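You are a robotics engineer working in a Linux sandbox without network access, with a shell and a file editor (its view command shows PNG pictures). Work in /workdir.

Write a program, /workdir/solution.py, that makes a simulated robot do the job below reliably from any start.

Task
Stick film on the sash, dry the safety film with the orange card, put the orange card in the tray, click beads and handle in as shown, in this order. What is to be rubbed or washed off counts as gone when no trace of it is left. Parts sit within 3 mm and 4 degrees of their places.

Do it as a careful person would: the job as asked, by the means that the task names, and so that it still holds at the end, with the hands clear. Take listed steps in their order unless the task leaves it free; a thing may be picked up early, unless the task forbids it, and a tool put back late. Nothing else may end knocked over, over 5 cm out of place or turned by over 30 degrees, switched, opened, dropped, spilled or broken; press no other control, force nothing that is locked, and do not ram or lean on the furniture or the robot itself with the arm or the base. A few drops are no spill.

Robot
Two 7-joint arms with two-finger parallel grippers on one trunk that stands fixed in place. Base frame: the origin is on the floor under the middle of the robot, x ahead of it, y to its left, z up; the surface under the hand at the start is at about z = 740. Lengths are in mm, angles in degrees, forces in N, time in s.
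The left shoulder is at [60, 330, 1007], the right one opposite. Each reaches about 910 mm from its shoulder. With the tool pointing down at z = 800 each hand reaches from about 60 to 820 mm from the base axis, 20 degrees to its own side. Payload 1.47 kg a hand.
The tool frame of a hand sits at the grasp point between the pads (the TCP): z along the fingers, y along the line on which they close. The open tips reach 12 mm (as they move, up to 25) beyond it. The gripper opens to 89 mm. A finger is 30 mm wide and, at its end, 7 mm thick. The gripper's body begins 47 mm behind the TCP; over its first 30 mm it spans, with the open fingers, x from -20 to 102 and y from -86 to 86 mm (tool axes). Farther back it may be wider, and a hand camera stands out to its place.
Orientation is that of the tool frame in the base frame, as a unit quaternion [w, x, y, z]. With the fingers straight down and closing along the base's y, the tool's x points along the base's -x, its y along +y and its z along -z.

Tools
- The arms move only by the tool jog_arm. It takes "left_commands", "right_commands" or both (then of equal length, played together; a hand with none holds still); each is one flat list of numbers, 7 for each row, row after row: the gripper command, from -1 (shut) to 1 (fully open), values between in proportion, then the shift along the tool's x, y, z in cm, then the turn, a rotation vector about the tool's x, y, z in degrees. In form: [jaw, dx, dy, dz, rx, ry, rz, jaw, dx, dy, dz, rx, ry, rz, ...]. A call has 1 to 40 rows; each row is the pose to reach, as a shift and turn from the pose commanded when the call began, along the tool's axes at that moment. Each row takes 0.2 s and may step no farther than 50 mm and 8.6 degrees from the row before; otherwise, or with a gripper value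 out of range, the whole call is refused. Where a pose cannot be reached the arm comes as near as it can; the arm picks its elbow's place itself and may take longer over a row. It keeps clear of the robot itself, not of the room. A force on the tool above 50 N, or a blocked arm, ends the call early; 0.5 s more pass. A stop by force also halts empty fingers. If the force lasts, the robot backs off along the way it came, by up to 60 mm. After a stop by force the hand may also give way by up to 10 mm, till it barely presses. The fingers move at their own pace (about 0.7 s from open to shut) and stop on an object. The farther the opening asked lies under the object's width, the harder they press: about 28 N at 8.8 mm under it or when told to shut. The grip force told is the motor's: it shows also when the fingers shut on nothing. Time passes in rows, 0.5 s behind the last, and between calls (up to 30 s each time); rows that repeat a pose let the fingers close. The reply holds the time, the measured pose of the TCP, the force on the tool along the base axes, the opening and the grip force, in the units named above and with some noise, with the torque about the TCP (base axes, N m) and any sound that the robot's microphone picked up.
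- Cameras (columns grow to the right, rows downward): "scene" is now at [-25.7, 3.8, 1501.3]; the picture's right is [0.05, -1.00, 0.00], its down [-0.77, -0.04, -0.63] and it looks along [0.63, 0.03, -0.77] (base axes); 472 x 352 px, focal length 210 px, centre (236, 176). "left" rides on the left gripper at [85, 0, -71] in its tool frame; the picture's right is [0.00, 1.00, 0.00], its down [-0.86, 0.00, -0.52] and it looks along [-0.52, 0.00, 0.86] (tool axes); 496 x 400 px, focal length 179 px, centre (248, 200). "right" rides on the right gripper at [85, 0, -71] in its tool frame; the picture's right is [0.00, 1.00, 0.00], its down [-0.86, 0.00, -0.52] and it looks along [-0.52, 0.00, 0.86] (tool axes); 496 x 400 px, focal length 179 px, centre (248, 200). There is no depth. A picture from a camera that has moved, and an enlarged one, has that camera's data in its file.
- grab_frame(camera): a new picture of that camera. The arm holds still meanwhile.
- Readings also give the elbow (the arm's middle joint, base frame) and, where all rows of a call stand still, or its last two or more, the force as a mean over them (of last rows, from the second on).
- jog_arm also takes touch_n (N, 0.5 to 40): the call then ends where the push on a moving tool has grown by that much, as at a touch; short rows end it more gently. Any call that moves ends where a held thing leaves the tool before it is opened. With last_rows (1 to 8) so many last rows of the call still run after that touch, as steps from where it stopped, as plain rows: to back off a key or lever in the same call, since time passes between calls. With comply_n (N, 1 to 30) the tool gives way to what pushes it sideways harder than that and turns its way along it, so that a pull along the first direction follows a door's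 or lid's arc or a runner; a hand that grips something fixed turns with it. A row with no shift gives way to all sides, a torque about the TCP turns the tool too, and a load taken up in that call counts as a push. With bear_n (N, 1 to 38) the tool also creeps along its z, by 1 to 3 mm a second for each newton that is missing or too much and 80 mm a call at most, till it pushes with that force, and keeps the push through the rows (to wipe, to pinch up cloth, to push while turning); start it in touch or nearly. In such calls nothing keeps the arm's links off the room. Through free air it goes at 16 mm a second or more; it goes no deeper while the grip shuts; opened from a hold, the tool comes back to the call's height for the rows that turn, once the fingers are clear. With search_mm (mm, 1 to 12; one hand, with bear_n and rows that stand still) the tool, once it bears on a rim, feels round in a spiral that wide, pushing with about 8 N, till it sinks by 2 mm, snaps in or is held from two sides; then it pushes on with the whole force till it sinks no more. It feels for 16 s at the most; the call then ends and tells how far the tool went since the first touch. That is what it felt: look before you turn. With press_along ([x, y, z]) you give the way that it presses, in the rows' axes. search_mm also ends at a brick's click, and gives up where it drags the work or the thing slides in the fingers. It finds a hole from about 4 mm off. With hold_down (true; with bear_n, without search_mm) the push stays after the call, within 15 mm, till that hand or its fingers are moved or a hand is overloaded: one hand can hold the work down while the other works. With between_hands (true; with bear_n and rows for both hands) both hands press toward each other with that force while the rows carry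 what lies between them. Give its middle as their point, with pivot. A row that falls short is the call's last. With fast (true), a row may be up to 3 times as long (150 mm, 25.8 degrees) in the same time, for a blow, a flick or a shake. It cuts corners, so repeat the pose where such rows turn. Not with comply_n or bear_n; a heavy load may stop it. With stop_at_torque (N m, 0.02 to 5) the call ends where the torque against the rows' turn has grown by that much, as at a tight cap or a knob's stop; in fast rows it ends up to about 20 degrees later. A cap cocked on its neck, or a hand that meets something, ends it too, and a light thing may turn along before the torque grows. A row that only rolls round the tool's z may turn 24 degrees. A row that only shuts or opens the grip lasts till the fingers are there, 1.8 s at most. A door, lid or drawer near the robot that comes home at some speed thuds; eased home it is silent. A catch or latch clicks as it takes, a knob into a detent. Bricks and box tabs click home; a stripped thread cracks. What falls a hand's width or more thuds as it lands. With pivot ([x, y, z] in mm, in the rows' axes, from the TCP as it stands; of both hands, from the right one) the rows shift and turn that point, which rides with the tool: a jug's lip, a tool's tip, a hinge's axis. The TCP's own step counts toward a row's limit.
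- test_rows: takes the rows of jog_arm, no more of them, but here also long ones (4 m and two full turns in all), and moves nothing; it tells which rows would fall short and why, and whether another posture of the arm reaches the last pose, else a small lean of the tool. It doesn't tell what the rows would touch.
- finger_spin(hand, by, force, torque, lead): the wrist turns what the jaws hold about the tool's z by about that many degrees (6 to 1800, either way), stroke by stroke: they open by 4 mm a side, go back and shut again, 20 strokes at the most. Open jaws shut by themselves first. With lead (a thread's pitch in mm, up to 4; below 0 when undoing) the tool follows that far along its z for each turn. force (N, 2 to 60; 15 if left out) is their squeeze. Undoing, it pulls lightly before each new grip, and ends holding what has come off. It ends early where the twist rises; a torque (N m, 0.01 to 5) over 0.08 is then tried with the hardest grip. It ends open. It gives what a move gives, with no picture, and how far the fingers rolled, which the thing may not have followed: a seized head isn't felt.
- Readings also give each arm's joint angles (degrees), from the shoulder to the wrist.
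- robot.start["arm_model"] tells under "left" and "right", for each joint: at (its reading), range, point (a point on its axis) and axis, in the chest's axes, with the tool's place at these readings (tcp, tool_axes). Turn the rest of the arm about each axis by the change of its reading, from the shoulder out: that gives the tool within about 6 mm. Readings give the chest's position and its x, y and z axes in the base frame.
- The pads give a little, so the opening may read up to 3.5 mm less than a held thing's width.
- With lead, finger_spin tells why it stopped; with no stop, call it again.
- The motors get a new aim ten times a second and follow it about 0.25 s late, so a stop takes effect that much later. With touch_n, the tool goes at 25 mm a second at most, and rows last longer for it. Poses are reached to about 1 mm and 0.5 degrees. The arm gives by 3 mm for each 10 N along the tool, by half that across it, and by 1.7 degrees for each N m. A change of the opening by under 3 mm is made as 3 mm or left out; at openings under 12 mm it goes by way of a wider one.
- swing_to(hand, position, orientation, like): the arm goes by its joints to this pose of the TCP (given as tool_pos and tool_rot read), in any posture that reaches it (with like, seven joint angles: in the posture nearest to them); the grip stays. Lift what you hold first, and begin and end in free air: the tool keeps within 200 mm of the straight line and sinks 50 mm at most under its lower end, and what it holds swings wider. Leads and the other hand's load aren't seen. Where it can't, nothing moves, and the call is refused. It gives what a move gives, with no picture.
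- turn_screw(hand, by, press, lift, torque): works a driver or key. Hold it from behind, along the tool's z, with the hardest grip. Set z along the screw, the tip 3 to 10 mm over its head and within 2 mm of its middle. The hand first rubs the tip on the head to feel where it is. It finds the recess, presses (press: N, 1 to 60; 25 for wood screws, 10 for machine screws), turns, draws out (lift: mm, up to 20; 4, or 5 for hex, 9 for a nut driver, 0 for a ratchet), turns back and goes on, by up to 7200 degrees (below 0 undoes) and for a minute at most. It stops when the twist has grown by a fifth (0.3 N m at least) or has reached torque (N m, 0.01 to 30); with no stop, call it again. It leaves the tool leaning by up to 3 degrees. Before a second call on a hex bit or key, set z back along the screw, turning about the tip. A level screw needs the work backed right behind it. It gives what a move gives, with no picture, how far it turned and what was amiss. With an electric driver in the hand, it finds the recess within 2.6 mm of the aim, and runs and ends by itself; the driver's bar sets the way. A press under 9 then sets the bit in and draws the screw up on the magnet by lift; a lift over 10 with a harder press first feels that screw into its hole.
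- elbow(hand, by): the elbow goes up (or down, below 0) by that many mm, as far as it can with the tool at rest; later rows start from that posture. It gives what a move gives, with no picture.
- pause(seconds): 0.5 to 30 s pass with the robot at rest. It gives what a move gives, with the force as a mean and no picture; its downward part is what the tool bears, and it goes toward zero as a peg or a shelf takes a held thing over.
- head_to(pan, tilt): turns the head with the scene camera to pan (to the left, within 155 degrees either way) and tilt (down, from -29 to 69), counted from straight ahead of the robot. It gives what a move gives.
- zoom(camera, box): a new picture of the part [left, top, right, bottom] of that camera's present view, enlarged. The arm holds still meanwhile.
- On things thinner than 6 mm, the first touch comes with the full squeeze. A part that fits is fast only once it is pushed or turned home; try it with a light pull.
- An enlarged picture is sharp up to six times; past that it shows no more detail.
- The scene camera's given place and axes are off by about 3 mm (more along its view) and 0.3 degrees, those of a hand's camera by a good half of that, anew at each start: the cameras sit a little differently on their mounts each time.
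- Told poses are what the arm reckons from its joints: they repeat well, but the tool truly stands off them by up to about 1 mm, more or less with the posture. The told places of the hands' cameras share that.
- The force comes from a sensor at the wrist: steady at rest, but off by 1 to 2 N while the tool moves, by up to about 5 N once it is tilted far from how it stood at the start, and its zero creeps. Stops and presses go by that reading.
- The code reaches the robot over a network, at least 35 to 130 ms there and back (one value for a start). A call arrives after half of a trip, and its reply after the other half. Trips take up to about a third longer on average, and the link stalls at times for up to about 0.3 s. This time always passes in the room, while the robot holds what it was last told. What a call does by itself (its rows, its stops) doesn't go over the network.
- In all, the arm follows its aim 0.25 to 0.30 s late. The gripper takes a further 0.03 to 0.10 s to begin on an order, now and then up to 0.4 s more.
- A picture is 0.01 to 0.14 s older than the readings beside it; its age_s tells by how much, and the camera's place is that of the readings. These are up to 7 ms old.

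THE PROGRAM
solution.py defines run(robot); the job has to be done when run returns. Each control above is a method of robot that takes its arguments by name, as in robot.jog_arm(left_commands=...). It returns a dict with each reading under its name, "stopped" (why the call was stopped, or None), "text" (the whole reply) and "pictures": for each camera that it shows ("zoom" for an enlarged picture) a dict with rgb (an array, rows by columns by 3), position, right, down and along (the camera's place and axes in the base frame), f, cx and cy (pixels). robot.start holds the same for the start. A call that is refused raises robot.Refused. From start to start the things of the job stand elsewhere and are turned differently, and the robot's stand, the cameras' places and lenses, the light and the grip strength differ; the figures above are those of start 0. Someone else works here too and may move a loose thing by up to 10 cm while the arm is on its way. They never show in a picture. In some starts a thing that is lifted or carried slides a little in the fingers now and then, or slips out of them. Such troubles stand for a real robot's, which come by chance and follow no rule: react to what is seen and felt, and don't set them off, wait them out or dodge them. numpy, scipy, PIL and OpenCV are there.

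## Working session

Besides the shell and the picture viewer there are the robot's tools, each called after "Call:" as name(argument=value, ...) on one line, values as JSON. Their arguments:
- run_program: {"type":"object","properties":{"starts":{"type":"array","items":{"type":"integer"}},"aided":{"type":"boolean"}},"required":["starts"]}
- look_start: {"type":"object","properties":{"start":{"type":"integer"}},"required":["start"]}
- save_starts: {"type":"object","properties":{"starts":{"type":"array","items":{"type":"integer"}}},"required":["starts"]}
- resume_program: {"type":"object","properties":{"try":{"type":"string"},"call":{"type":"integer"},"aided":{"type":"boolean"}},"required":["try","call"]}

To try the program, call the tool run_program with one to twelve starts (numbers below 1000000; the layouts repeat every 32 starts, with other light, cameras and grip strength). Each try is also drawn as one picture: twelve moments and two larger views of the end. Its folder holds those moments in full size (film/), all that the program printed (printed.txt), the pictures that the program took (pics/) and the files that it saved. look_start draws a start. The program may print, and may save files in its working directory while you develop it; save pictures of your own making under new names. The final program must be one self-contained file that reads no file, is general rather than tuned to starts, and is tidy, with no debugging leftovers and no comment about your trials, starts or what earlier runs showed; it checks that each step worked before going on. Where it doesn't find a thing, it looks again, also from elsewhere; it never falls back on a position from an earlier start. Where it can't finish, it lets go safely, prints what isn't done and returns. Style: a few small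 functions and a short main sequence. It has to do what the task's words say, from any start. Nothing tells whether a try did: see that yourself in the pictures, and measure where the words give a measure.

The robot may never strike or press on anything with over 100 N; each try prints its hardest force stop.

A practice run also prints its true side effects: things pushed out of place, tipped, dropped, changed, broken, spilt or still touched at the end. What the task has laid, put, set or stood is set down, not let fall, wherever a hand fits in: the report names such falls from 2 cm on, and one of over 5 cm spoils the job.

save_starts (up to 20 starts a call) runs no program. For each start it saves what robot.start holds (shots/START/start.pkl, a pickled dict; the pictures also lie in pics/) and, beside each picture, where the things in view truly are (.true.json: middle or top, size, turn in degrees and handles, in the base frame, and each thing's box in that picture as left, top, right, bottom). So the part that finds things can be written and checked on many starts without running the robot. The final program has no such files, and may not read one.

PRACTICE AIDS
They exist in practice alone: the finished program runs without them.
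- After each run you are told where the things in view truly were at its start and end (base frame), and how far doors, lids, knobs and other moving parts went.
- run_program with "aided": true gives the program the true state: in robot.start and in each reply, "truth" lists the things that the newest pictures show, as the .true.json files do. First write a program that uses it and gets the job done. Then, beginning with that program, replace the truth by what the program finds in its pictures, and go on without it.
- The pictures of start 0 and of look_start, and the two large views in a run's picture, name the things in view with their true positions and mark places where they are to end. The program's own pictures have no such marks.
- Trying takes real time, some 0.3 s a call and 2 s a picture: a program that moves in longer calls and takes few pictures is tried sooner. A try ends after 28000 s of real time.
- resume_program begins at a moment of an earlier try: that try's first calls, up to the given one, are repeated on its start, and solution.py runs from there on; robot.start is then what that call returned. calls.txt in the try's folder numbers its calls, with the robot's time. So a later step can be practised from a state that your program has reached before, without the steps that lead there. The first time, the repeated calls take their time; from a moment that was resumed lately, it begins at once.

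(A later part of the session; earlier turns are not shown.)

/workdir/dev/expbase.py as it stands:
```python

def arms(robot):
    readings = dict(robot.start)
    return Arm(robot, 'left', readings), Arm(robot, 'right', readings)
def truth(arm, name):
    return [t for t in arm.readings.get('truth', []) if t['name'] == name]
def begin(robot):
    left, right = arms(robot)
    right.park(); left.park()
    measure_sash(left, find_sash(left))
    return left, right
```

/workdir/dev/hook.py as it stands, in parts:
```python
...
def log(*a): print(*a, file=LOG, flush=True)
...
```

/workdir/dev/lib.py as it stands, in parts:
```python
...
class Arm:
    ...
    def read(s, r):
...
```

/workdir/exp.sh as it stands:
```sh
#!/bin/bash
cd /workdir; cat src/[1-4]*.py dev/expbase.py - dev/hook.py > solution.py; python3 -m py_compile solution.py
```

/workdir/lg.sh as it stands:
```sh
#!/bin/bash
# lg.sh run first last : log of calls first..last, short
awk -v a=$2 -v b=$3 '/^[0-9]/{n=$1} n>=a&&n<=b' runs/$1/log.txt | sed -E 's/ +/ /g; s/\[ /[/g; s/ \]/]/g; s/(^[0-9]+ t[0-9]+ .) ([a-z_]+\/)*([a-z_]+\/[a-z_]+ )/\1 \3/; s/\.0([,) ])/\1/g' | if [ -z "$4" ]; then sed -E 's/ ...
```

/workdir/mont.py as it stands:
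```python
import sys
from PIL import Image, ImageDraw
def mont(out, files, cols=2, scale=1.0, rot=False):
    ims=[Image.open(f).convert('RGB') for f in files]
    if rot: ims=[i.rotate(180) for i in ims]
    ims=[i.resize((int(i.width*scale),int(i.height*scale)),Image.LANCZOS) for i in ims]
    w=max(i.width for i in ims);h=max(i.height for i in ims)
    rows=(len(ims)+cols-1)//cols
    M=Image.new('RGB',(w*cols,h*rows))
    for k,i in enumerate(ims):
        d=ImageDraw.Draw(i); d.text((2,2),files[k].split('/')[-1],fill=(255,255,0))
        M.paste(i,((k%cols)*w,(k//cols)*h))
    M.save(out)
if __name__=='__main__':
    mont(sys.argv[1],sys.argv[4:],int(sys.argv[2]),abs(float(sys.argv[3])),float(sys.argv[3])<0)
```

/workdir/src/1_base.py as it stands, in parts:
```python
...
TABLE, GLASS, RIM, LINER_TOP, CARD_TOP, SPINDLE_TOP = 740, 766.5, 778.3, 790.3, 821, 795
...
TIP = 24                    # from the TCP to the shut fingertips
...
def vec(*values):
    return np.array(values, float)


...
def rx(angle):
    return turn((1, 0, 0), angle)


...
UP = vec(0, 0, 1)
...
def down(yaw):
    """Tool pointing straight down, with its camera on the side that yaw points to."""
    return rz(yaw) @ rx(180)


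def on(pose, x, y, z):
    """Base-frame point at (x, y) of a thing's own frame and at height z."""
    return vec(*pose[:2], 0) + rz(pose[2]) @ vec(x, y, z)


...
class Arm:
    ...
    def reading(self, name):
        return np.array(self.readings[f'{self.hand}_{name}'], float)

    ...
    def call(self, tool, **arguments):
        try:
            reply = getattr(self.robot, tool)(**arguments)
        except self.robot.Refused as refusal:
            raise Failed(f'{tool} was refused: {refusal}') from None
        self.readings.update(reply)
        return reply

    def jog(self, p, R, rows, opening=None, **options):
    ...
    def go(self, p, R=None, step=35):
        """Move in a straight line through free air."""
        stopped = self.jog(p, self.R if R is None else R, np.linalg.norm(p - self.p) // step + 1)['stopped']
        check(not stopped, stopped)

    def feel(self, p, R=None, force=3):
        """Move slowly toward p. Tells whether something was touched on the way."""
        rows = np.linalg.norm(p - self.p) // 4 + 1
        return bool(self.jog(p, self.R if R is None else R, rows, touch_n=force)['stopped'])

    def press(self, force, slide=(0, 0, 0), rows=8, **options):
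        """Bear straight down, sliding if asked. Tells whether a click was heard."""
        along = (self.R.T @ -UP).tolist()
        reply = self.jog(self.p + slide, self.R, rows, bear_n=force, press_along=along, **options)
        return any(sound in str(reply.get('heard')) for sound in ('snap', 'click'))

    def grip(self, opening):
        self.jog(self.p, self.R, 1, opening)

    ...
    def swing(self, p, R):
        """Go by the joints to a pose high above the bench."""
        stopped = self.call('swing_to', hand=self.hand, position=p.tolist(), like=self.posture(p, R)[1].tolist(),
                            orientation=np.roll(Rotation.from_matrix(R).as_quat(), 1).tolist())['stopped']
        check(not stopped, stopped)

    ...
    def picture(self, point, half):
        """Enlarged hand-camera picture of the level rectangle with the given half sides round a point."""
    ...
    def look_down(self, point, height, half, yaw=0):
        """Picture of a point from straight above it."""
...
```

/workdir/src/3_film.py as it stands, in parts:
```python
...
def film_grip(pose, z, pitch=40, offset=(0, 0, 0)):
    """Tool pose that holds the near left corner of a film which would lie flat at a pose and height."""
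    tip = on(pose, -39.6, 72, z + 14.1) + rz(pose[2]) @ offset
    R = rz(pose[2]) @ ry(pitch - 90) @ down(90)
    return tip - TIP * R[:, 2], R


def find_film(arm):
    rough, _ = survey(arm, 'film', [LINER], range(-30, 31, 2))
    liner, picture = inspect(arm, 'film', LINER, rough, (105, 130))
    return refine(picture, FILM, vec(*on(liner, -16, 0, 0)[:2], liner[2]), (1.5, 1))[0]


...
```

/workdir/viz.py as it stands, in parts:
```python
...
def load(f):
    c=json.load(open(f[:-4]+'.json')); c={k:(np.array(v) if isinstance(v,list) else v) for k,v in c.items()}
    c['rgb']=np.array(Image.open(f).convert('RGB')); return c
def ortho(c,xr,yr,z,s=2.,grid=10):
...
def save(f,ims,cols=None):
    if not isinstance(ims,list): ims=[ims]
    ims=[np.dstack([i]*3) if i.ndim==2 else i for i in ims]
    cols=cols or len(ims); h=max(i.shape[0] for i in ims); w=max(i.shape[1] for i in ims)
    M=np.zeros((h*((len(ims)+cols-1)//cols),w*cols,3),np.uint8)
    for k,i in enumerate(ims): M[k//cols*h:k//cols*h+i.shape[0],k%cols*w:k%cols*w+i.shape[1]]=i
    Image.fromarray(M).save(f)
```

```bash
cd /workdir; ./exp.sh <<'E'
def run(robot):
    arm, right = begin(robot)
    film0 = find_film(arm)
    p, R = film_grip(film0, LINER_TOP, offset=(0, -4, -20))
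    arm.grip(36)
    arm.swing(p - 50 * R[:, 2] + 80 * UP, R)
    arm.go(p - 35 * R[:, 2], R)
    arm.go(p, R, step=10)
    arm.go(*film_grip(film0, LINER_TOP, offset=(0,-4,0)), step=5)
    right.look_down(on(film0,-40,-30,800),170,(60,130),90)
    for k,y in enumerate((-4,)):
        arm.grip(0)
        right.picture(on(film0,-40,0,800),(60,130))
        arm.call('grab_frame',camera='left')
        arm.picture(on(film0,-40,80,800),(50,50))
    for lift in (5, 10, 15, 25):
        arm.go(*film_grip(film0, LINER_TOP, offset=(0, -4-lift ** 2 / 130, lift)), step=2.5)
        right.picture(on(film0,-40,0,800),(60,130))
E
cat > tmp/c.py <<'E'
exec(open('/workdir/viz.py').read())
P=load('runs/028_start0/pics/'+[f for f in sorted(__import__('os').listdir('runs/028_start0/pics')) if f.startswith('06') and f.endswith('zoom.png')][0])
a=ortho(P,(510,670),(-210,10),766.7,4,0)
P=load('runs/028_start13/pics/062_zoom.png'); b=ortho(P,(560,720),(-260,-40),766.7,4,0)
def enh(a):
    g=a.astype(float).mean(2); g=g-cv2.GaussianBlur(g,(0,0),25); return np.clip(128+8*g,0,255).astype(np.uint8)
save('tmp/m.png',[enh(a),enh(b)],1)
E
python3 tmp/c.py
```

```text
(no output)
```

View /workdir/tmp/m.png

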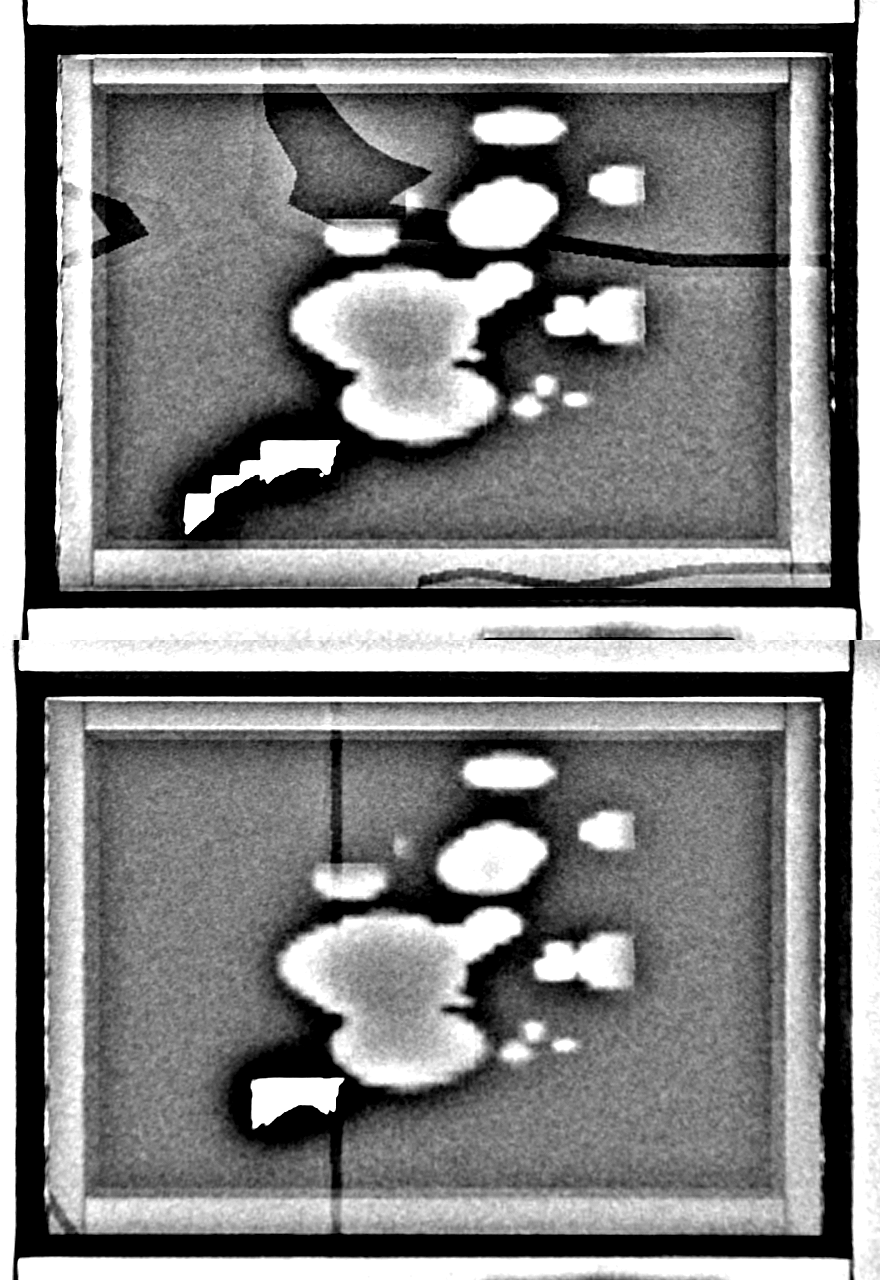

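Call:
run_program(starts=[0], aided=true)

```text
start 0: the program ran to its end; ended at 40 s after 36 calls; force stops 0; side effects: sash film is still touched; picture: runs/032_start0/film.png
truly, at the start (base frame, mm): safety film middle [644.0, 210.0, 790.0], turned -90.0 degrees; orange card middle [463.0, 135.0, 785.0], turned -90.0 degrees; tray top [512.0, 312.0, 744.0], turned -102.0 degrees; long bead middle [778.0, -457.0, 745.0], turned -91.0 degrees; short bead middle [423.0, -88.0, 745.0], turned -173.0 degrees; long bead middle [735.0, -358.0, 745.0], turned -88.0 degrees; short bead middle [438.0, -338.0, 745.0], turned 168.0 degrees; sash handle middle [617.0, -383.0, 749.0], turned 42.0 degrees; small sash middle [590.0, -100.0, 773.0], turned -90.0 degrees
truly, at the end (base frame, mm): safety film middle [652.0, 209.0, 816.0], turned -78.0 degrees; orange card middle [463.0, 135.0, 785.0], turned -90.0 degrees; tray top [512.0, 312.0, 744.0], turned -102.0 degrees; long bead middle [778.0, -457.0, 745.0], turned -91.0 degrees; short bead middle [423.0, -88.0, 745.0], turned -173.0 degrees; long bead middle [735.0, -358.0, 745.0], turned -88.0 degrees; short bead middle [438.0, -338.0, 745.0], turned 168.0 degrees; drip tray middle [512.0, 312.0, 751.0], turned -102.0 degrees; small sash middle [590.0, -100.0, 773.0], turned -90.0 degrees; glazing packer box middle [910.0, 390.0, 766.0], turned -81.0 degrees; sash leaflet middle [910.0, -102.0, 873.0], turned -92.0 degrees; frame primer tub middle [1010.0, 200.0, 785.0], turned -78.0 degrees
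```

```bash
cd /workdir; python3 mont.py tmp/m.png 3 0.85 $(ls runs/032_start0/pics/*zoom.png | tail -7 | sed -n '2,7p'); ./lg.sh 032_start0 20 40 | grep -v look_down | cut -c1-120
```

```text
20 t28 l go [586. 279.7 799.9] F [0 0 2] gap 36 
21 t29 l go [585.6 278.6 819.7] F [0 0 2] gap 36 
 T safety film (644, 210, 797) -90 0 (790, 804) rel [-68. 21. 59.]
25 t34 l grip [585.7 278.6 819.8] F [0 -1 2] gap 0.4 
 T safety film (644, 210, 805) -90 0 (790, 820) rel [-69. 26. 54.]
26 t34 r picture [603.6 112.3 882.9] F [0 0 0] gap 88.8 
27 t34 l [585.7 278.6 819.8] F [0 -1 2] gap 0.4 
28 t34 l picture [585.7 278.6 819.8] F [0 -1 2] gap 0.4 
29 t35 l go [586. 278.4 820.7] F [5 -2 -6] gap 0.4 
 T safety film (644, 210, 805) -90 0 (790, 821) rel [-69. 26. 54.]
30 t35 r picture [603.8 112.4 882.7] F [0 0 0] gap 88.8 
31 t37 l go [585.9 274.4 828.8] F [6 -6 -8] gap 1.2 
 T safety film (644, 210, 810) -90 0 (790, 829) rel [-64. 24. 57.]
32 t37 r picture [603.9 112.3 882.5] F [0 0 0] gap 88.8 
33 t38 l go [584.2 281.9 840.] F [0 0 2] gap 0.4 
 T safety film (650, 217, 813) -79 36 (786, 840) rel [-65. 20. 68.]
34 t38 r picture [603.6 112.3 883.1] F [0 0 0] gap 88.8 
35 t40 l go [585.7 273.9 844.4] F [0 0 2] gap 0.4 
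 T safety film (652, 209, 815) -78 38 (786, 844) rel [-65. 19. 70.]
36 t40 r picture [603.6 112.3 883.1] F [0 0 0] gap 88.8 
 T safety film (652, 209, 815) -78 38 (786, 845) rel [80. 48. 87.]
```

View /workdir/tmp/m.png

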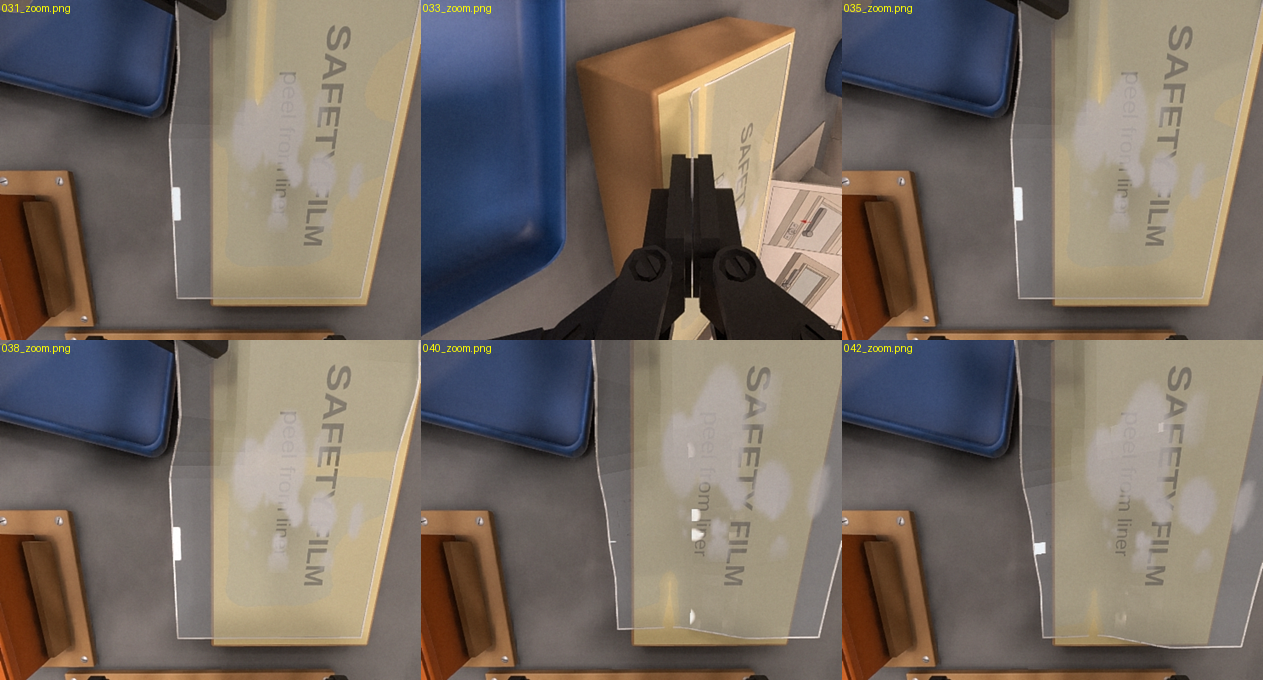

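```bash
cd /workdir; for n in 006 008 009 010; do echo "== $n"; cut -c1-130 runs/${n}_start0/printed.txt | head -18; done
```

```text
== 006
 left t 20.8 p [570.3 219.9 804.1] rv [ 42.8 -43.  -82.2] F [ 0.2 -0.3  1.4] T [0.02 0.19 0.03] gap 35.5 0.1 q [-106  -55  119  14
 left t 21.9 p [570.1 220.2 804.2] rv [ 42.8 -43.  -82.2] F [ 0.  -0.1  1.6] T [0.   0.18 0.  ] gap 11.5 0.1 q [-106  -55  119  14
 left t 23.0 p [570.6 220.2 809.8] rv [ 43.7 -43.9 -82. ] F [-2.8 -0.2 10.7] T [ 0.13 -0.2  -0.04] gap 4.8 26.7 q [-105  -55  119 
 left t 23.9 p [572.  220.3 813.9] rv [ 42.9 -42.8 -82.3] F [ 0.1 -0.9 10.3] T [ 0.06 -0.19 -0.01] gap 3.6 26.0 q [-105  -53  118 
 left t 25.4 p [576.6 220.4 822.5] rv [ 42.1 -42.1 -82.7] F [11.2  0.5 -3.7] T [-0.15  0.11 -0.18] gap 0.4 23.7 q [-105  -50  116 
 left t 27.3 p [580.1 220.2 834.2] rv [ 41.3 -41.4 -83. ] F [ 21.4   0.6 -31.1] T [-0.43  0.54  0.23] gap 2.4 26.0 q [-105  -46  1
 left t 28.8 p [579.7 218.7 870.8] rv [ 43.7 -43.5 -82.2] F [ 0.4 -0.3  1.9] T [0.03 0.24 0.02] gap 0.0 23.0 q [-99 -43 108 149 -1
 left t 30.9 p [589.9 219.8 903.8] rv [ 43.1 -42.7 -82.5] F [0.1 0.  1.6] T [ 0.01  0.19 -0.02] gap 0.0 22.8 q [-95 -35 102 148 -2
== 008
 left t 20.8 p [569.6 215.8 805.7] rv [ 42.8 -42.9 -82.2] F [0.2 0.  1.6] T [ 0.    0.19 -0.02] gap 35.5 0.1 q [-105  -54  119  14
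 left t 22.5 p [578.9 215.5 820.7] rv [ 43.1 -42.6 -82.7] F [0.4 0.1 1.8] T [ 0.    0.25 -0.02] gap 13.7 0.1 q [-104  -52  117  14
 left t 23.9 p [577.4 214.5 821.6] rv [ 42.7 -42.9 -82.3] F [-1.1  0.7  2. ] T [-0.22  0.2  -0.48] gap 0.4 23.5 q [-104  -51  117 
45 left t 25.4 p [582.9 214.4 828.4] rv [ 35.2 -35.6 -84.9] F [-2.3  1.   4.1] T [-0.01  0.11  0.03] gap 0.4 23.9 q [-109  -37  11
55 left t 26.8 p [590.5 214.4 835. ] rv [ 27.3 -27.5 -87. ] F [-4.2 -1.   5.7] T [-0.38  0.14 -0.15] gap 0.4 23.6 q [-133  -19  13
65 left t 28.2 p [599.2 214.7 839.1] rv [ 19.9 -19.5 -88.5] F [-4.3 -1.5  5.4] T [-0.01  0.16  0.04] gap 0.4 23.6 q [-166  -15  17
75 left t 29.6 p [608.  215.1 841.2] rv [ 11.6 -12.  -89.4] F [-3.5 -1.3  3.9] T [-0.01  0.07  0.03] gap 0.4 23.7 q [-164  -18  17
31 left t 30.5 p [607.8 215.2 841. ] rv [ 12.  -11.6 -89.3] F [-0.4 -2.3  0.6] T [-0.03  0.   -0.13] gap 0.4 23.8 q [-160  -18  17
33 left t 31.4 p [607.5 215.8 842.3] rv [ 11.7 -11.5 -89.4] F [ 3.4 -2.3 -4.1] T [ 0.01 -0.11 -0.05] gap 0.4 23.1 q [-160  -18  17
35 left t 32.3 p [605.8 216.6 845.2] rv [ 12.2 -11.7 -89.3] F [ 7.5 -2.1 -9. ] T [ 0.18 -0.23 -0.01] gap 0.4 23.6 q [-156  -18  16
37 left t 33.2 p [605.2 217.  848.9] rv [ 11.2 -11.7 -89.5] F [ 3.7  0.7 -5.8] T [-0.1  -0.18  0.  ] gap 0.4 24.0 q [-157  -17  16
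39 left t 34.0 p [604.3 216.3 851.4] rv [ 11.9 -11.5 -89.4] F [ 2.7  2.8 -5.9] T [ 0.15 -0.02 -0.09] gap 0.4 24.0 q [-153  -17  16
42 left t 34.8 p [604.  215.5 853.7] rv [ 11.9 -11.4 -89.3] F [ 2.2  3.5 -5.9] T [ 0.23  0.01 -0.07] gap 0.4 23.2 q [-152  -17  16
45 left t 35.7 p [603.4 214.8 856.3] rv [ 11.6 -11.9 -89.4] F [ 2.1  2.8 -5.9] T [ 0.11  0.04 -0.01] gap 0.4 23.4 q [-150  -16  16
50 left t 36.8 p [602.8 210.  868.5] rv [ 11.6 -12.8 -89.6] F [0.1 0.  0.7] T [ 0.01  0.04 -0.01] gap 0.0 22.5 q [-149  -15  162  
60 left t 37.6 p [599.3 214.7 871.2] rv [ 11.5 -11.9 -89.2] F [ 0.  -0.1  0.5] T [0.03 0.01 0.  ] gap 0.0 22.6 q [-149  -14  161  
== 009
 left t 23.8 p [570.3 134.8 808. ] rv [ 42.8 -42.9 -82.2] F [-0.1 -0.4  1.9] T [0.03 0.21 0.03] gap 29.5 0.0 q [-92 -56 118 143  -
 left t 25.2 p [583.6 135.2 817.2] rv [ 43.  -42.9 -82.6] F [0.2 0.  1.9] T [ 0.    0.24 -0.01] gap 13.7 0.1 q [-94 -54 117 141  -
 left t 26.1 p [583.5 135.1 817.1] rv [ 42.8 -42.8 -82.5] F [-0.3 -0.1  1.8] T [ 0.01  0.24 -0.01] gap 0.4 23.6 q [-94 -54 117 141
2 left t 27.1 p [583.6 135.1 817.4] rv [ 42.8 -42.7 -82.6] F [0.3 1.7 0.2] T [ 0.    0.3  -0.04] gap 0.4 23.2 q [-94 -54 117 141  
4 left t 27.9 p [583.6 135.  820.1] rv [ 42.7 -42.7 -82.6] F [ 0.3  2.2 -1.8] T [0.02 0.36 0.02] gap 0.4 23.6 q [-94 -53 117 141  
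6 left t 28.7 p [583.3 135.7 823.7] rv [ 43.1 -43.2 -82.2] F [-0.6  3.8  0.2] T [ 0.1   0.35 -0.04] gap 0.4 23.3 q [-93 -53 116 14
9 left t 29.6 p [583.6 135.1 826.4] rv [ 43.2 -42.8 -82.3] F [-0.8  4.   1. ] T [ 0.11  0.25 -0.05] gap 0.4 23.4 q [-93 -53 116 14
12 left t 30.5 p [584.4 134.8 828.8] rv [ 42.8 -42.7 -82. ] F [-1.4  4.4  1.4] T [0.13 0.31 0.11] gap 0.4 23.8 q [-93 -52 116 142 
16 left t 31.4 p [583.9 129.8 832.7] rv [ 42.7 -43.4 -82.8] F [0.  0.1 2.1] T [-0.01  0.25 -0.02] gap 0.4 23.2 q [-92 -52 115 142 
20 left t 32.2 p [582.5 131.8 836.4] rv [ 42.5 -42.8 -82.5] F [ 0.5 -0.2  1.8] T [0.03 0.24 0.01] gap 0.4 23.6 q [-92 -50 115 142 
25 left t 33.1 p [584.2 130.5 841.7] rv [ 43.3 -42.7 -82.1] F [ 0.1 -0.1  1.9] T [ 0.02  0.23 -0.01] gap 0.4 23.5 q [-91 -50 114 1
== 010
plan [ 21.  21.  -2. 114.  51.  45.  72.] 0.2
 right t 5.2 p [560.4 -60.6 859.3] rv [ 27.5 -27.2  86.9] F [ 0.3 -1.   0.6] T [0.06 0.02 0.04] gap 88.8 0.1 q [ 21  21  -2 113  5
plan [ 19.  -1.  -3. 162.  23. -32.  81.] 0.0
 left t 10.3 p [519.7 279.9 900.2] rv [ 39.3 -39.1 -83.8] F [ 0.2 -0.4  1.5] T [0.04 0.18 0.04] gap 88.8 0.0 q [ 24  -1  -8 162  2
 left t 12.7 p [571.9 280.3 810.2] rv [ 39.  -39.  -83.6] F [0.2 0.1 1.8] T [ 0.    0.22 -0.02] gap 29.5 0.0 q [ 13  26  -3 150  1
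 left t 14.1 p [574.2 280.2 819.5] rv [ 37.9 -38.2 -84.8] F [-21.8   1.4   8.9] T [-0.04  0.4  -0.24] gap 15.1 4.1 q [ 13  23  -3 
 left t 14.9 p [585.5 279.7 820.1] rv [ 38.9 -38.8 -83.9] F [-25.3   1.4  11.4] T [-0.19  0.57 -0.41] gap 0.4 23.7 q [ 13  25  -3 
5 left t 15.9 p [585.7 279.8 820.3] rv [ 38.8 -38.8 -83.8] F [-23.9   0.3   5.4] T [ 0.08  0.78 -0.17] gap 0.8 23.8 q [ 13  25  -3
10 left t 17.4 p [588.  279.4 824.1] rv [ 38.8 -38.2 -84.1] F [-13.2  -2.6  -7.3] T [ 0.32  0.93 -0.05] gap 2.9 25.3 q [ 13  24  -
15 left t 19.0 p [596.7 284.9 845.9] rv [ 40.8 -41.  -82.6] F [0.8 0.3 1.1] T [ 0.01  0.18 -0.01] gap 0.4 23.9 q [ 12  22  -3 147 
25 left t 20.6 p [585.  284.3 844.8] rv [ 39.1 -39.6 -83.6] F [ 0.4 -0.2  1.5] T [0.02 0.21 0.01] gap 0.4 23.6 q [ 12  20  -3 149 
 left t 23.1 p [591.4 285.  879.7] rv [ 39.1 -38.7 -83.5] F [ 0.2 -0.4  1.8] T [0.04 0.22 0.03] gap 0.4 23.5 q [ 14  13  -4 149  1
 left t 25.5 p [590.9 284.6 949.9] rv [ 38.9 -38.9 -83.8] F [0.  0.1 1.8] T [ 0.    0.2  -0.03] gap 0.4 23.5 q [ 21   0  -6 146  3
```

```bash
cd /workdir; ./exp.sh <<'E'
def run(robot):
    arm, right = arms(robot)
    sash = vec(640, 0, 0); arm.sash = sash
    arm.opening = 20
    arm.look_down(on(sash,0,0,GLASS),230,(85,115))
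    arm.grip(0)
    for spot, way in (((20,0),(-6,0,0)), ((30,60),(-6,0,0)), ((30,-60),(0,-6,0))):
        p = on(sash,*spot,GLASS+TIP)
        arm.go(p+40*UP, down(0))
        arm.feel(p-4*UP, force=2)
        arm.press(4, vec(*way))
        arm.go(arm.p+30*UP)
        arm.look_down(on(sash,0,0,GLASS),230,(85,115))
E
```

```text
(no output)
```

Call:
resume_program(try="029_start9", call=44, aided=true)

```text
start 9: the program crashed; ended at 72 s after 2 calls; force stops 1, the hardest at 50 N; side effects: none; picture: runs/033_start9/film.png
truly, at the start (base frame, mm): safety film middle [694.0, 310.0, 790.0], turned -90.0 degrees; orange card middle [513.0, 235.0, 785.0], turned -90.0 degrees; tray top [521.0, 414.0, 744.0], turned -102.0 degrees; long bead middle [560.0, -447.0, 745.0], turned -78.0 degrees; short bead middle [799.0, -334.0, 745.0], turned -170.0 degrees; long bead middle [674.0, -205.0, 745.0], turned -175.0 degrees; short bead middle [705.0, -311.0, 745.0], turned -143.0 degrees; sash handle middle [479.0, -224.0, 749.0], turned -102.0 degrees; drip tray middle [521.0, 414.0, 751.0], turned -102.0 degrees; small sash middle [640.0, 0.0, 773.0], turned -90.0 degrees
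truly, at the end (base frame, mm): safety film middle [642.0, 0.0, 779.0], turned -87.0 degrees; orange card middle [513.0, 235.0, 785.0], turned -90.0 degrees; tray top [521.0, 414.0, 744.0], turned -102.0 degrees; long bead middle [560.0, -447.0, 745.0], turned -78.0 degrees; short bead middle [799.0, -334.0, 745.0], turned -170.0 degrees; long bead middle [674.0, -205.0, 745.0], turned -175.0 degrees; short bead middle [705.0, -311.0, 745.0], turned -143.0 degrees; sash handle middle [479.0, -224.0, 749.0], turned -102.0 degrees; small sash middle [640.0, 0.0, 773.0], turned -90.0 degrees; sash leaflet middle [924.0, -18.0, 873.0], turned -89.0 degrees; drip tray middle [521.0, 414.0, 751.0], turned -102.0 degrees
Traceback (most recent call last):
  File "solution.py", line 761, in run
    try: _run(robot)
         ~~~~^^^^^^^
  File "solution.py", line 721, in run
    arm.look_down(on(sash,0,0,GLASS),230,(85,115))
    ~~~~~~~~~~~~~^^^^^^^^^^^^^^^^^^^^^^^^^^^^^^^^^
  File "solution.py", line 222, in look_down
    return self.picture(point, half)
           ~~~~~~~~~~~~^^^^^^^^^^^^^
  File "solution.py", line 205, in picture
    camera = dict(self.robot.start['pictures'][self.hand], position=self.p + self.R @ CAMERA,
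                  ~~~~~~~~~~~~~~~~~~~~~~~~~~~~^^^^^^^^^^^
KeyError: 'left'
```

```bash
cd /workdir; d=$(ls -d runs/033*); ./lg.sh $(basename $d) 1 60 | grep -v "look_down\|rise\|bead\|handle\|tray\|card" | cut -c1-120; python3 mont.py tmp/m.png 2 1.1 $(ls $d/pics/*zoom.png | tail -4)
```

```text
 T safety film (642, 0, 779) -87 0 (766, 791) rel [42. -1. 143.]ls: cannot access 'runs/033_start9/pics/*zoom.png': No such file or directory
Traceback (most recent call last):
  File "/workdir/mont.py", line 15, in <module>
    mont(sys.argv[1],sys.argv[4:],int(sys.argv[2]),abs(float(sys.argv[3])),float(sys.argv[3])<0)
    ~~~~^^^^^^^^^^^^^^^^^^^^^^^^^^^^^^^^^^^^^^^^^^^^^^^^^^^^^^^^^^^^^^^^^^^^^^^^^^^^^^^^^^^^^^^^
  File "/workdir/mont.py", line 7, in mont
    w=max(i.width for i in ims);h=max(i.height for i in ims)
ValueError: max() iterable argument is empty
```

View /workdir/tmp/m.png

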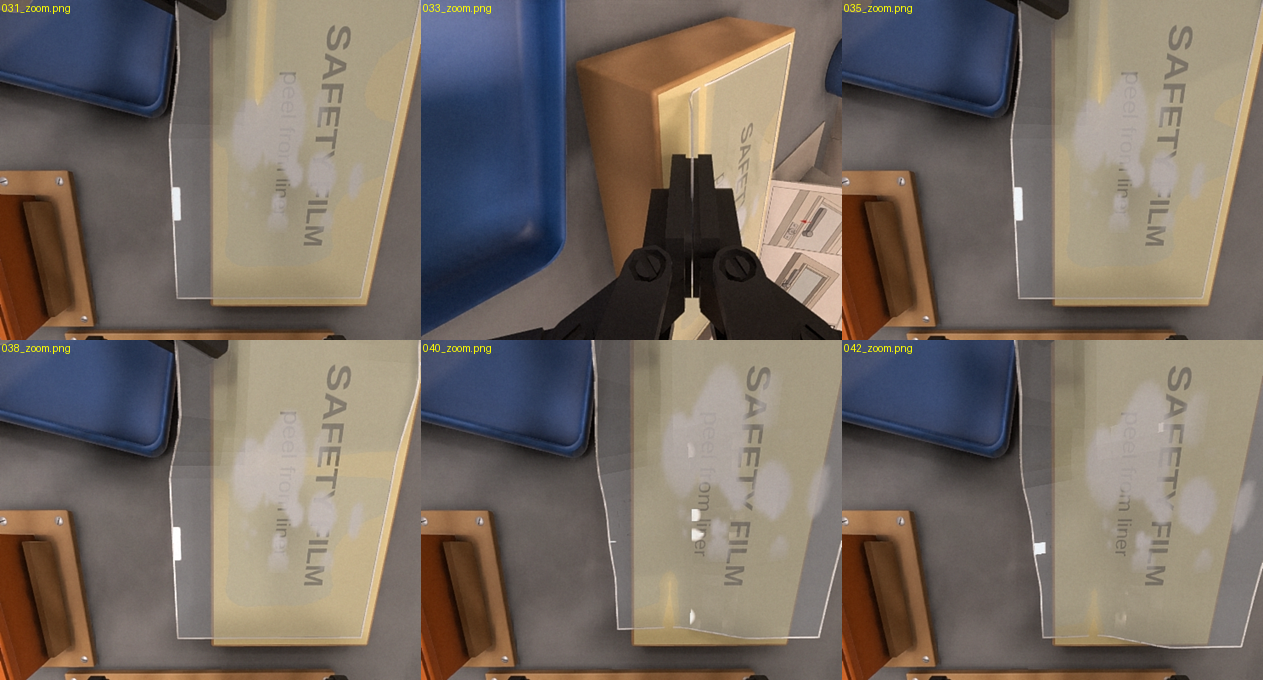

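```bash
cd /workdir; python3 - <<'E'
s=open('dev/expbase.py').read()
s=s.replace("    readings = dict(robot.start)\n","""    if 'left' not in robot.start.get('pictures', {}):
        robot.start['pictures'] = {h: robot.grab_frame(camera=h)['pictures'][h] for h in ('left', 'right')}
    readings = dict(robot.start)
""")
open('dev/expbase.py','w').write(s)
s=open('solution.py').read()
s=s.replace("    readings = dict(robot.start)\n","""    if 'left' not in robot.start.get('pictures', {}):
        robot.start['pictures'] = {h: robot.grab_frame(camera=h)['pictures'][h] for h in ('left', 'right')}
    readings = dict(robot.start)
""")
open('solution.py','w').write(s)
E
```

```text
(no output)
```

Call:
resume_program(try="029_start9", call=44, aided=true)

```text
start 9: the program ran to its end; ended at 115 s after 33 calls; force stops 0; side effects: none; picture: runs/034_start9/film.png
truly, at the start (base frame, mm): safety film middle [694.0, 310.0, 790.0], turned -90.0 degrees; orange card middle [513.0, 235.0, 785.0], turned -90.0 degrees; tray top [521.0, 414.0, 744.0], turned -102.0 degrees; long bead middle [560.0, -447.0, 745.0], turned -78.0 degrees; short bead middle [799.0, -334.0, 745.0], turned -170.0 degrees; long bead middle [674.0, -205.0, 745.0], turned -175.0 degrees; short bead middle [705.0, -311.0, 745.0], turned -143.0 degrees; sash handle middle [479.0, -224.0, 749.0], turned -102.0 degrees; drip tray middle [521.0, 414.0, 751.0], turned -102.0 degrees; small sash middle [640.0, 0.0, 773.0], turned -90.0 degrees
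truly, at the end (base frame, mm): safety film middle [639.0, 2.0, 771.0], turned -90.0 degrees; orange card middle [513.0, 235.0, 785.0], turned -90.0 degrees; tray top [521.0, 414.0, 744.0], turned -102.0 degrees; long bead middle [560.0, -447.0, 745.0], turned -78.0 degrees; short bead middle [799.0, -334.0, 745.0], turned -170.0 degrees; long bead middle [674.0, -205.0, 745.0], turned -175.0 degrees; short bead middle [705.0, -311.0, 745.0], turned -143.0 degrees; sash handle middle [479.0, -224.0, 749.0], turned -102.0 degrees; small sash middle [640.0, 0.0, 773.0], turned -90.0 degrees; sash leaflet middle [924.0, -18.0, 873.0], turned -89.0 degrees; drip tray middle [521.0, 414.0, 751.0], turned -102.0 degrees
```

```bash
cd /workdir; d=$(ls -d runs/034*); ./lg.sh $(basename $d) 1 60 | grep -v "look_down\|rise\|bead\|handle\|tray\|card" | cut -c1-120; python3 mont.py tmp/m.png 2 1.1 $(ls $d/pics/*zoom.png | tail -4)
```

```text
 T safety film (642, 0, 779) -87 0 (766, 791) rel [42. -0. 143.]
4 t74 l grip [571.4 0.3 909.] F [0 0 0] gap 0 
5 t76 l go [660. 0.2 830.3] F [0 0 0] gap 0 
6 t78 l feel {'t': 2} [659.8 0.2 794.] F [-1 0 0] gap 0 TOUCH
7 t80 l press {'b': 4} [655. 0.1 793.1] F [0 0 3] gap 0 
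 T safety film (642, 0, 778) -87 0 (766, 790) rel [-13. 0. 15.]
8 t82 l go [653.5 -0.6 819.5] F [0 0 0] gap 0 
14 t90 l go [671.1 59.3 832.1] F [0 0 0] gap 0 
15 t93 l feel {'t': 2} [669.4 59.1 792.1] F [0 0 0] gap 0 TOUCH
 T safety film (642, 1, 775) -87 0 (766, 783) rel [-27. 58. 17.]
16 t95 l press {'b': 4} [665.7 59.3 792.2] F [2 -1 5] gap 0 
 T safety film (639, 2, 771) -90 0 (766, 776) rel [-27. 57. 21.]
17 t97 l go [663.2 59.6 816.6] F [0 0 0] gap 0 
23 t105 l go [669.6 -59. 832.4] F [0 0 0] gap 0 
24 t106 l feel {'t': 2} [670. -58.6 832.4] F [0 0 0] gap 0 
25 t108 l press {'b': 4} [668.9 -63.4 814.2] F [0 0 0] gap 0 
26 t110 l go [667. -61.7 844.1] F [0 0 0] gap 0 
```

View /workdir/tmp/m.png

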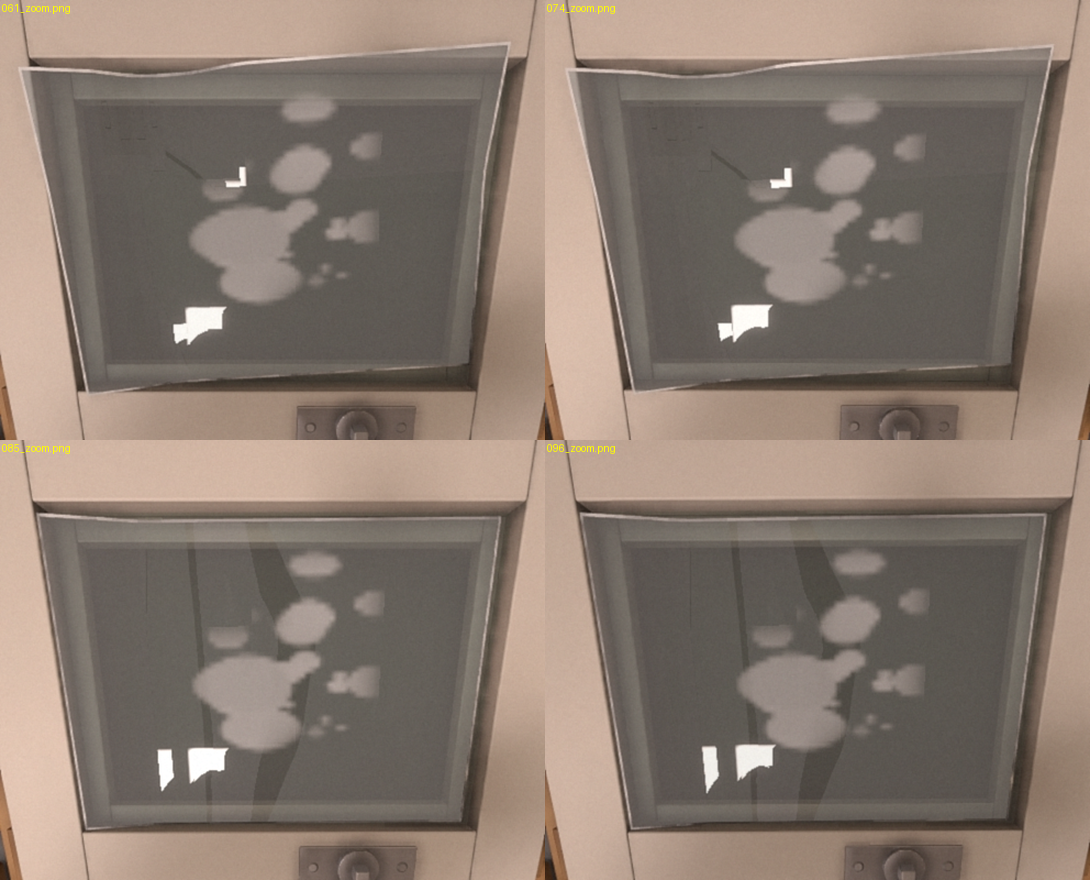

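```bash
cd /workdir; python3 - <<'E'
import pickle
D={}
for s in range(16):
    st=pickle.load(open(f'shots/{s}/start.pkl','rb')); D[s]=st['left_tool_pos']+st['right_tool_pos']
open('dev/expbase.py','a').write(f'''
def which(robot):
    D={D}
    return min(D,key=lambda s:np.abs(vec(*D[s])-(robot.start['left_tool_pos']+robot.start['right_tool_pos'])).sum())
''')
E
sed -i 's/on(pose, -39.6, 72, z + 14.1)/on(pose, -39.6, 69, z + 14.1)/' src/3_film.py
./exp.sh <<'E'
def run(robot):
    v = which(robot) % 4
    arm, right = begin(robot)
    film = find_film(arm)
    p, R = film_grip(film, LINER_TOP, offset=(-2, 0, -20))
    arm.grip(36)
    arm.swing(p - 50 * R[:, 2] + 80 * UP, R)
    arm.go(p - 35 * R[:, 2], R)
    arm.go(p, R, step=10)
    arm.go(*film_grip(film, LINER_TOP), step=5)
    arm.go(*film_grip(film, LINER_TOP))
    F0, T0 = arm.reading('contact_force'), arm.reading('torque')
    arm.grip(0)
    p0, R0 = film_grip(film, LINER_TOP)
    def say(l):
        log('      PEEL', v, l, (arm.p-p0).round(1), (arm.reading('contact_force')-F0).round(1), (arm.R.T@(arm.reading('torque')-T0)).round(2), arm.gap, truth(arm,'safety film')[0]['yaw'])
    say(0)
    for lift in range(2, 27, 2):
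        if v == 0: arm.go(p0 + vec(0, -lift**2/130, lift), R0)
        if v == 1: arm.go(p0 + vec(min(lift,6)*.5, 0, lift), R0)
        if v == 2: arm.jog(arm.p + 2.5*UP, arm.R, 3, comply_n=1.5)
        if v == 3:
            Q = rx(np.degrees(lift/69)); c = on(film, 0, 0, LINER_TOP)
            arm.go(c + Q @ (p0-c), Q @ R0)
        say(lift)
    arm.go(*film_grip(film, LINER_TOP, offset=(0, -50, 110)), step=8)
    arm.go(*film_grip(film, LINER_TOP, 15, (5, -82, 186)), step=15)
    place = vec(*on(arm.sash, -.5, -1.5, 0)[:2], arm.sash[2])
    arm.go(*film_grip(place, GLASS, 15, (10, -110, 200)), step=15)
    for angle, pitch in ((65, 15), (50, 15), (35, 20), (20, 28), (8, 36)):
        sin, cos = np.sin(np.radians(angle)), np.cos(np.radians(angle))
        arm.go(*film_grip(place, GLASS, pitch, (10 * sin, -170 * (1 - cos) - 12 * sin, 170 * sin)), step=8)
    arm.go(*film_grip(place, GLASS + 16), step=3)
    hit = arm.feel(*film_grip(place, GLASS + 7), force=2)
    arm.grip(12)
    arm.go(arm.p - 50 * arm.R[:, 2], step=5)
    arm.look_down(on(arm.sash, 0, 0, GLASS), 260, (85, 115))
    print(v, hit, truth(arm,'safety film')[0]['foot_top_z'])
E
```

```text
(no output)
```

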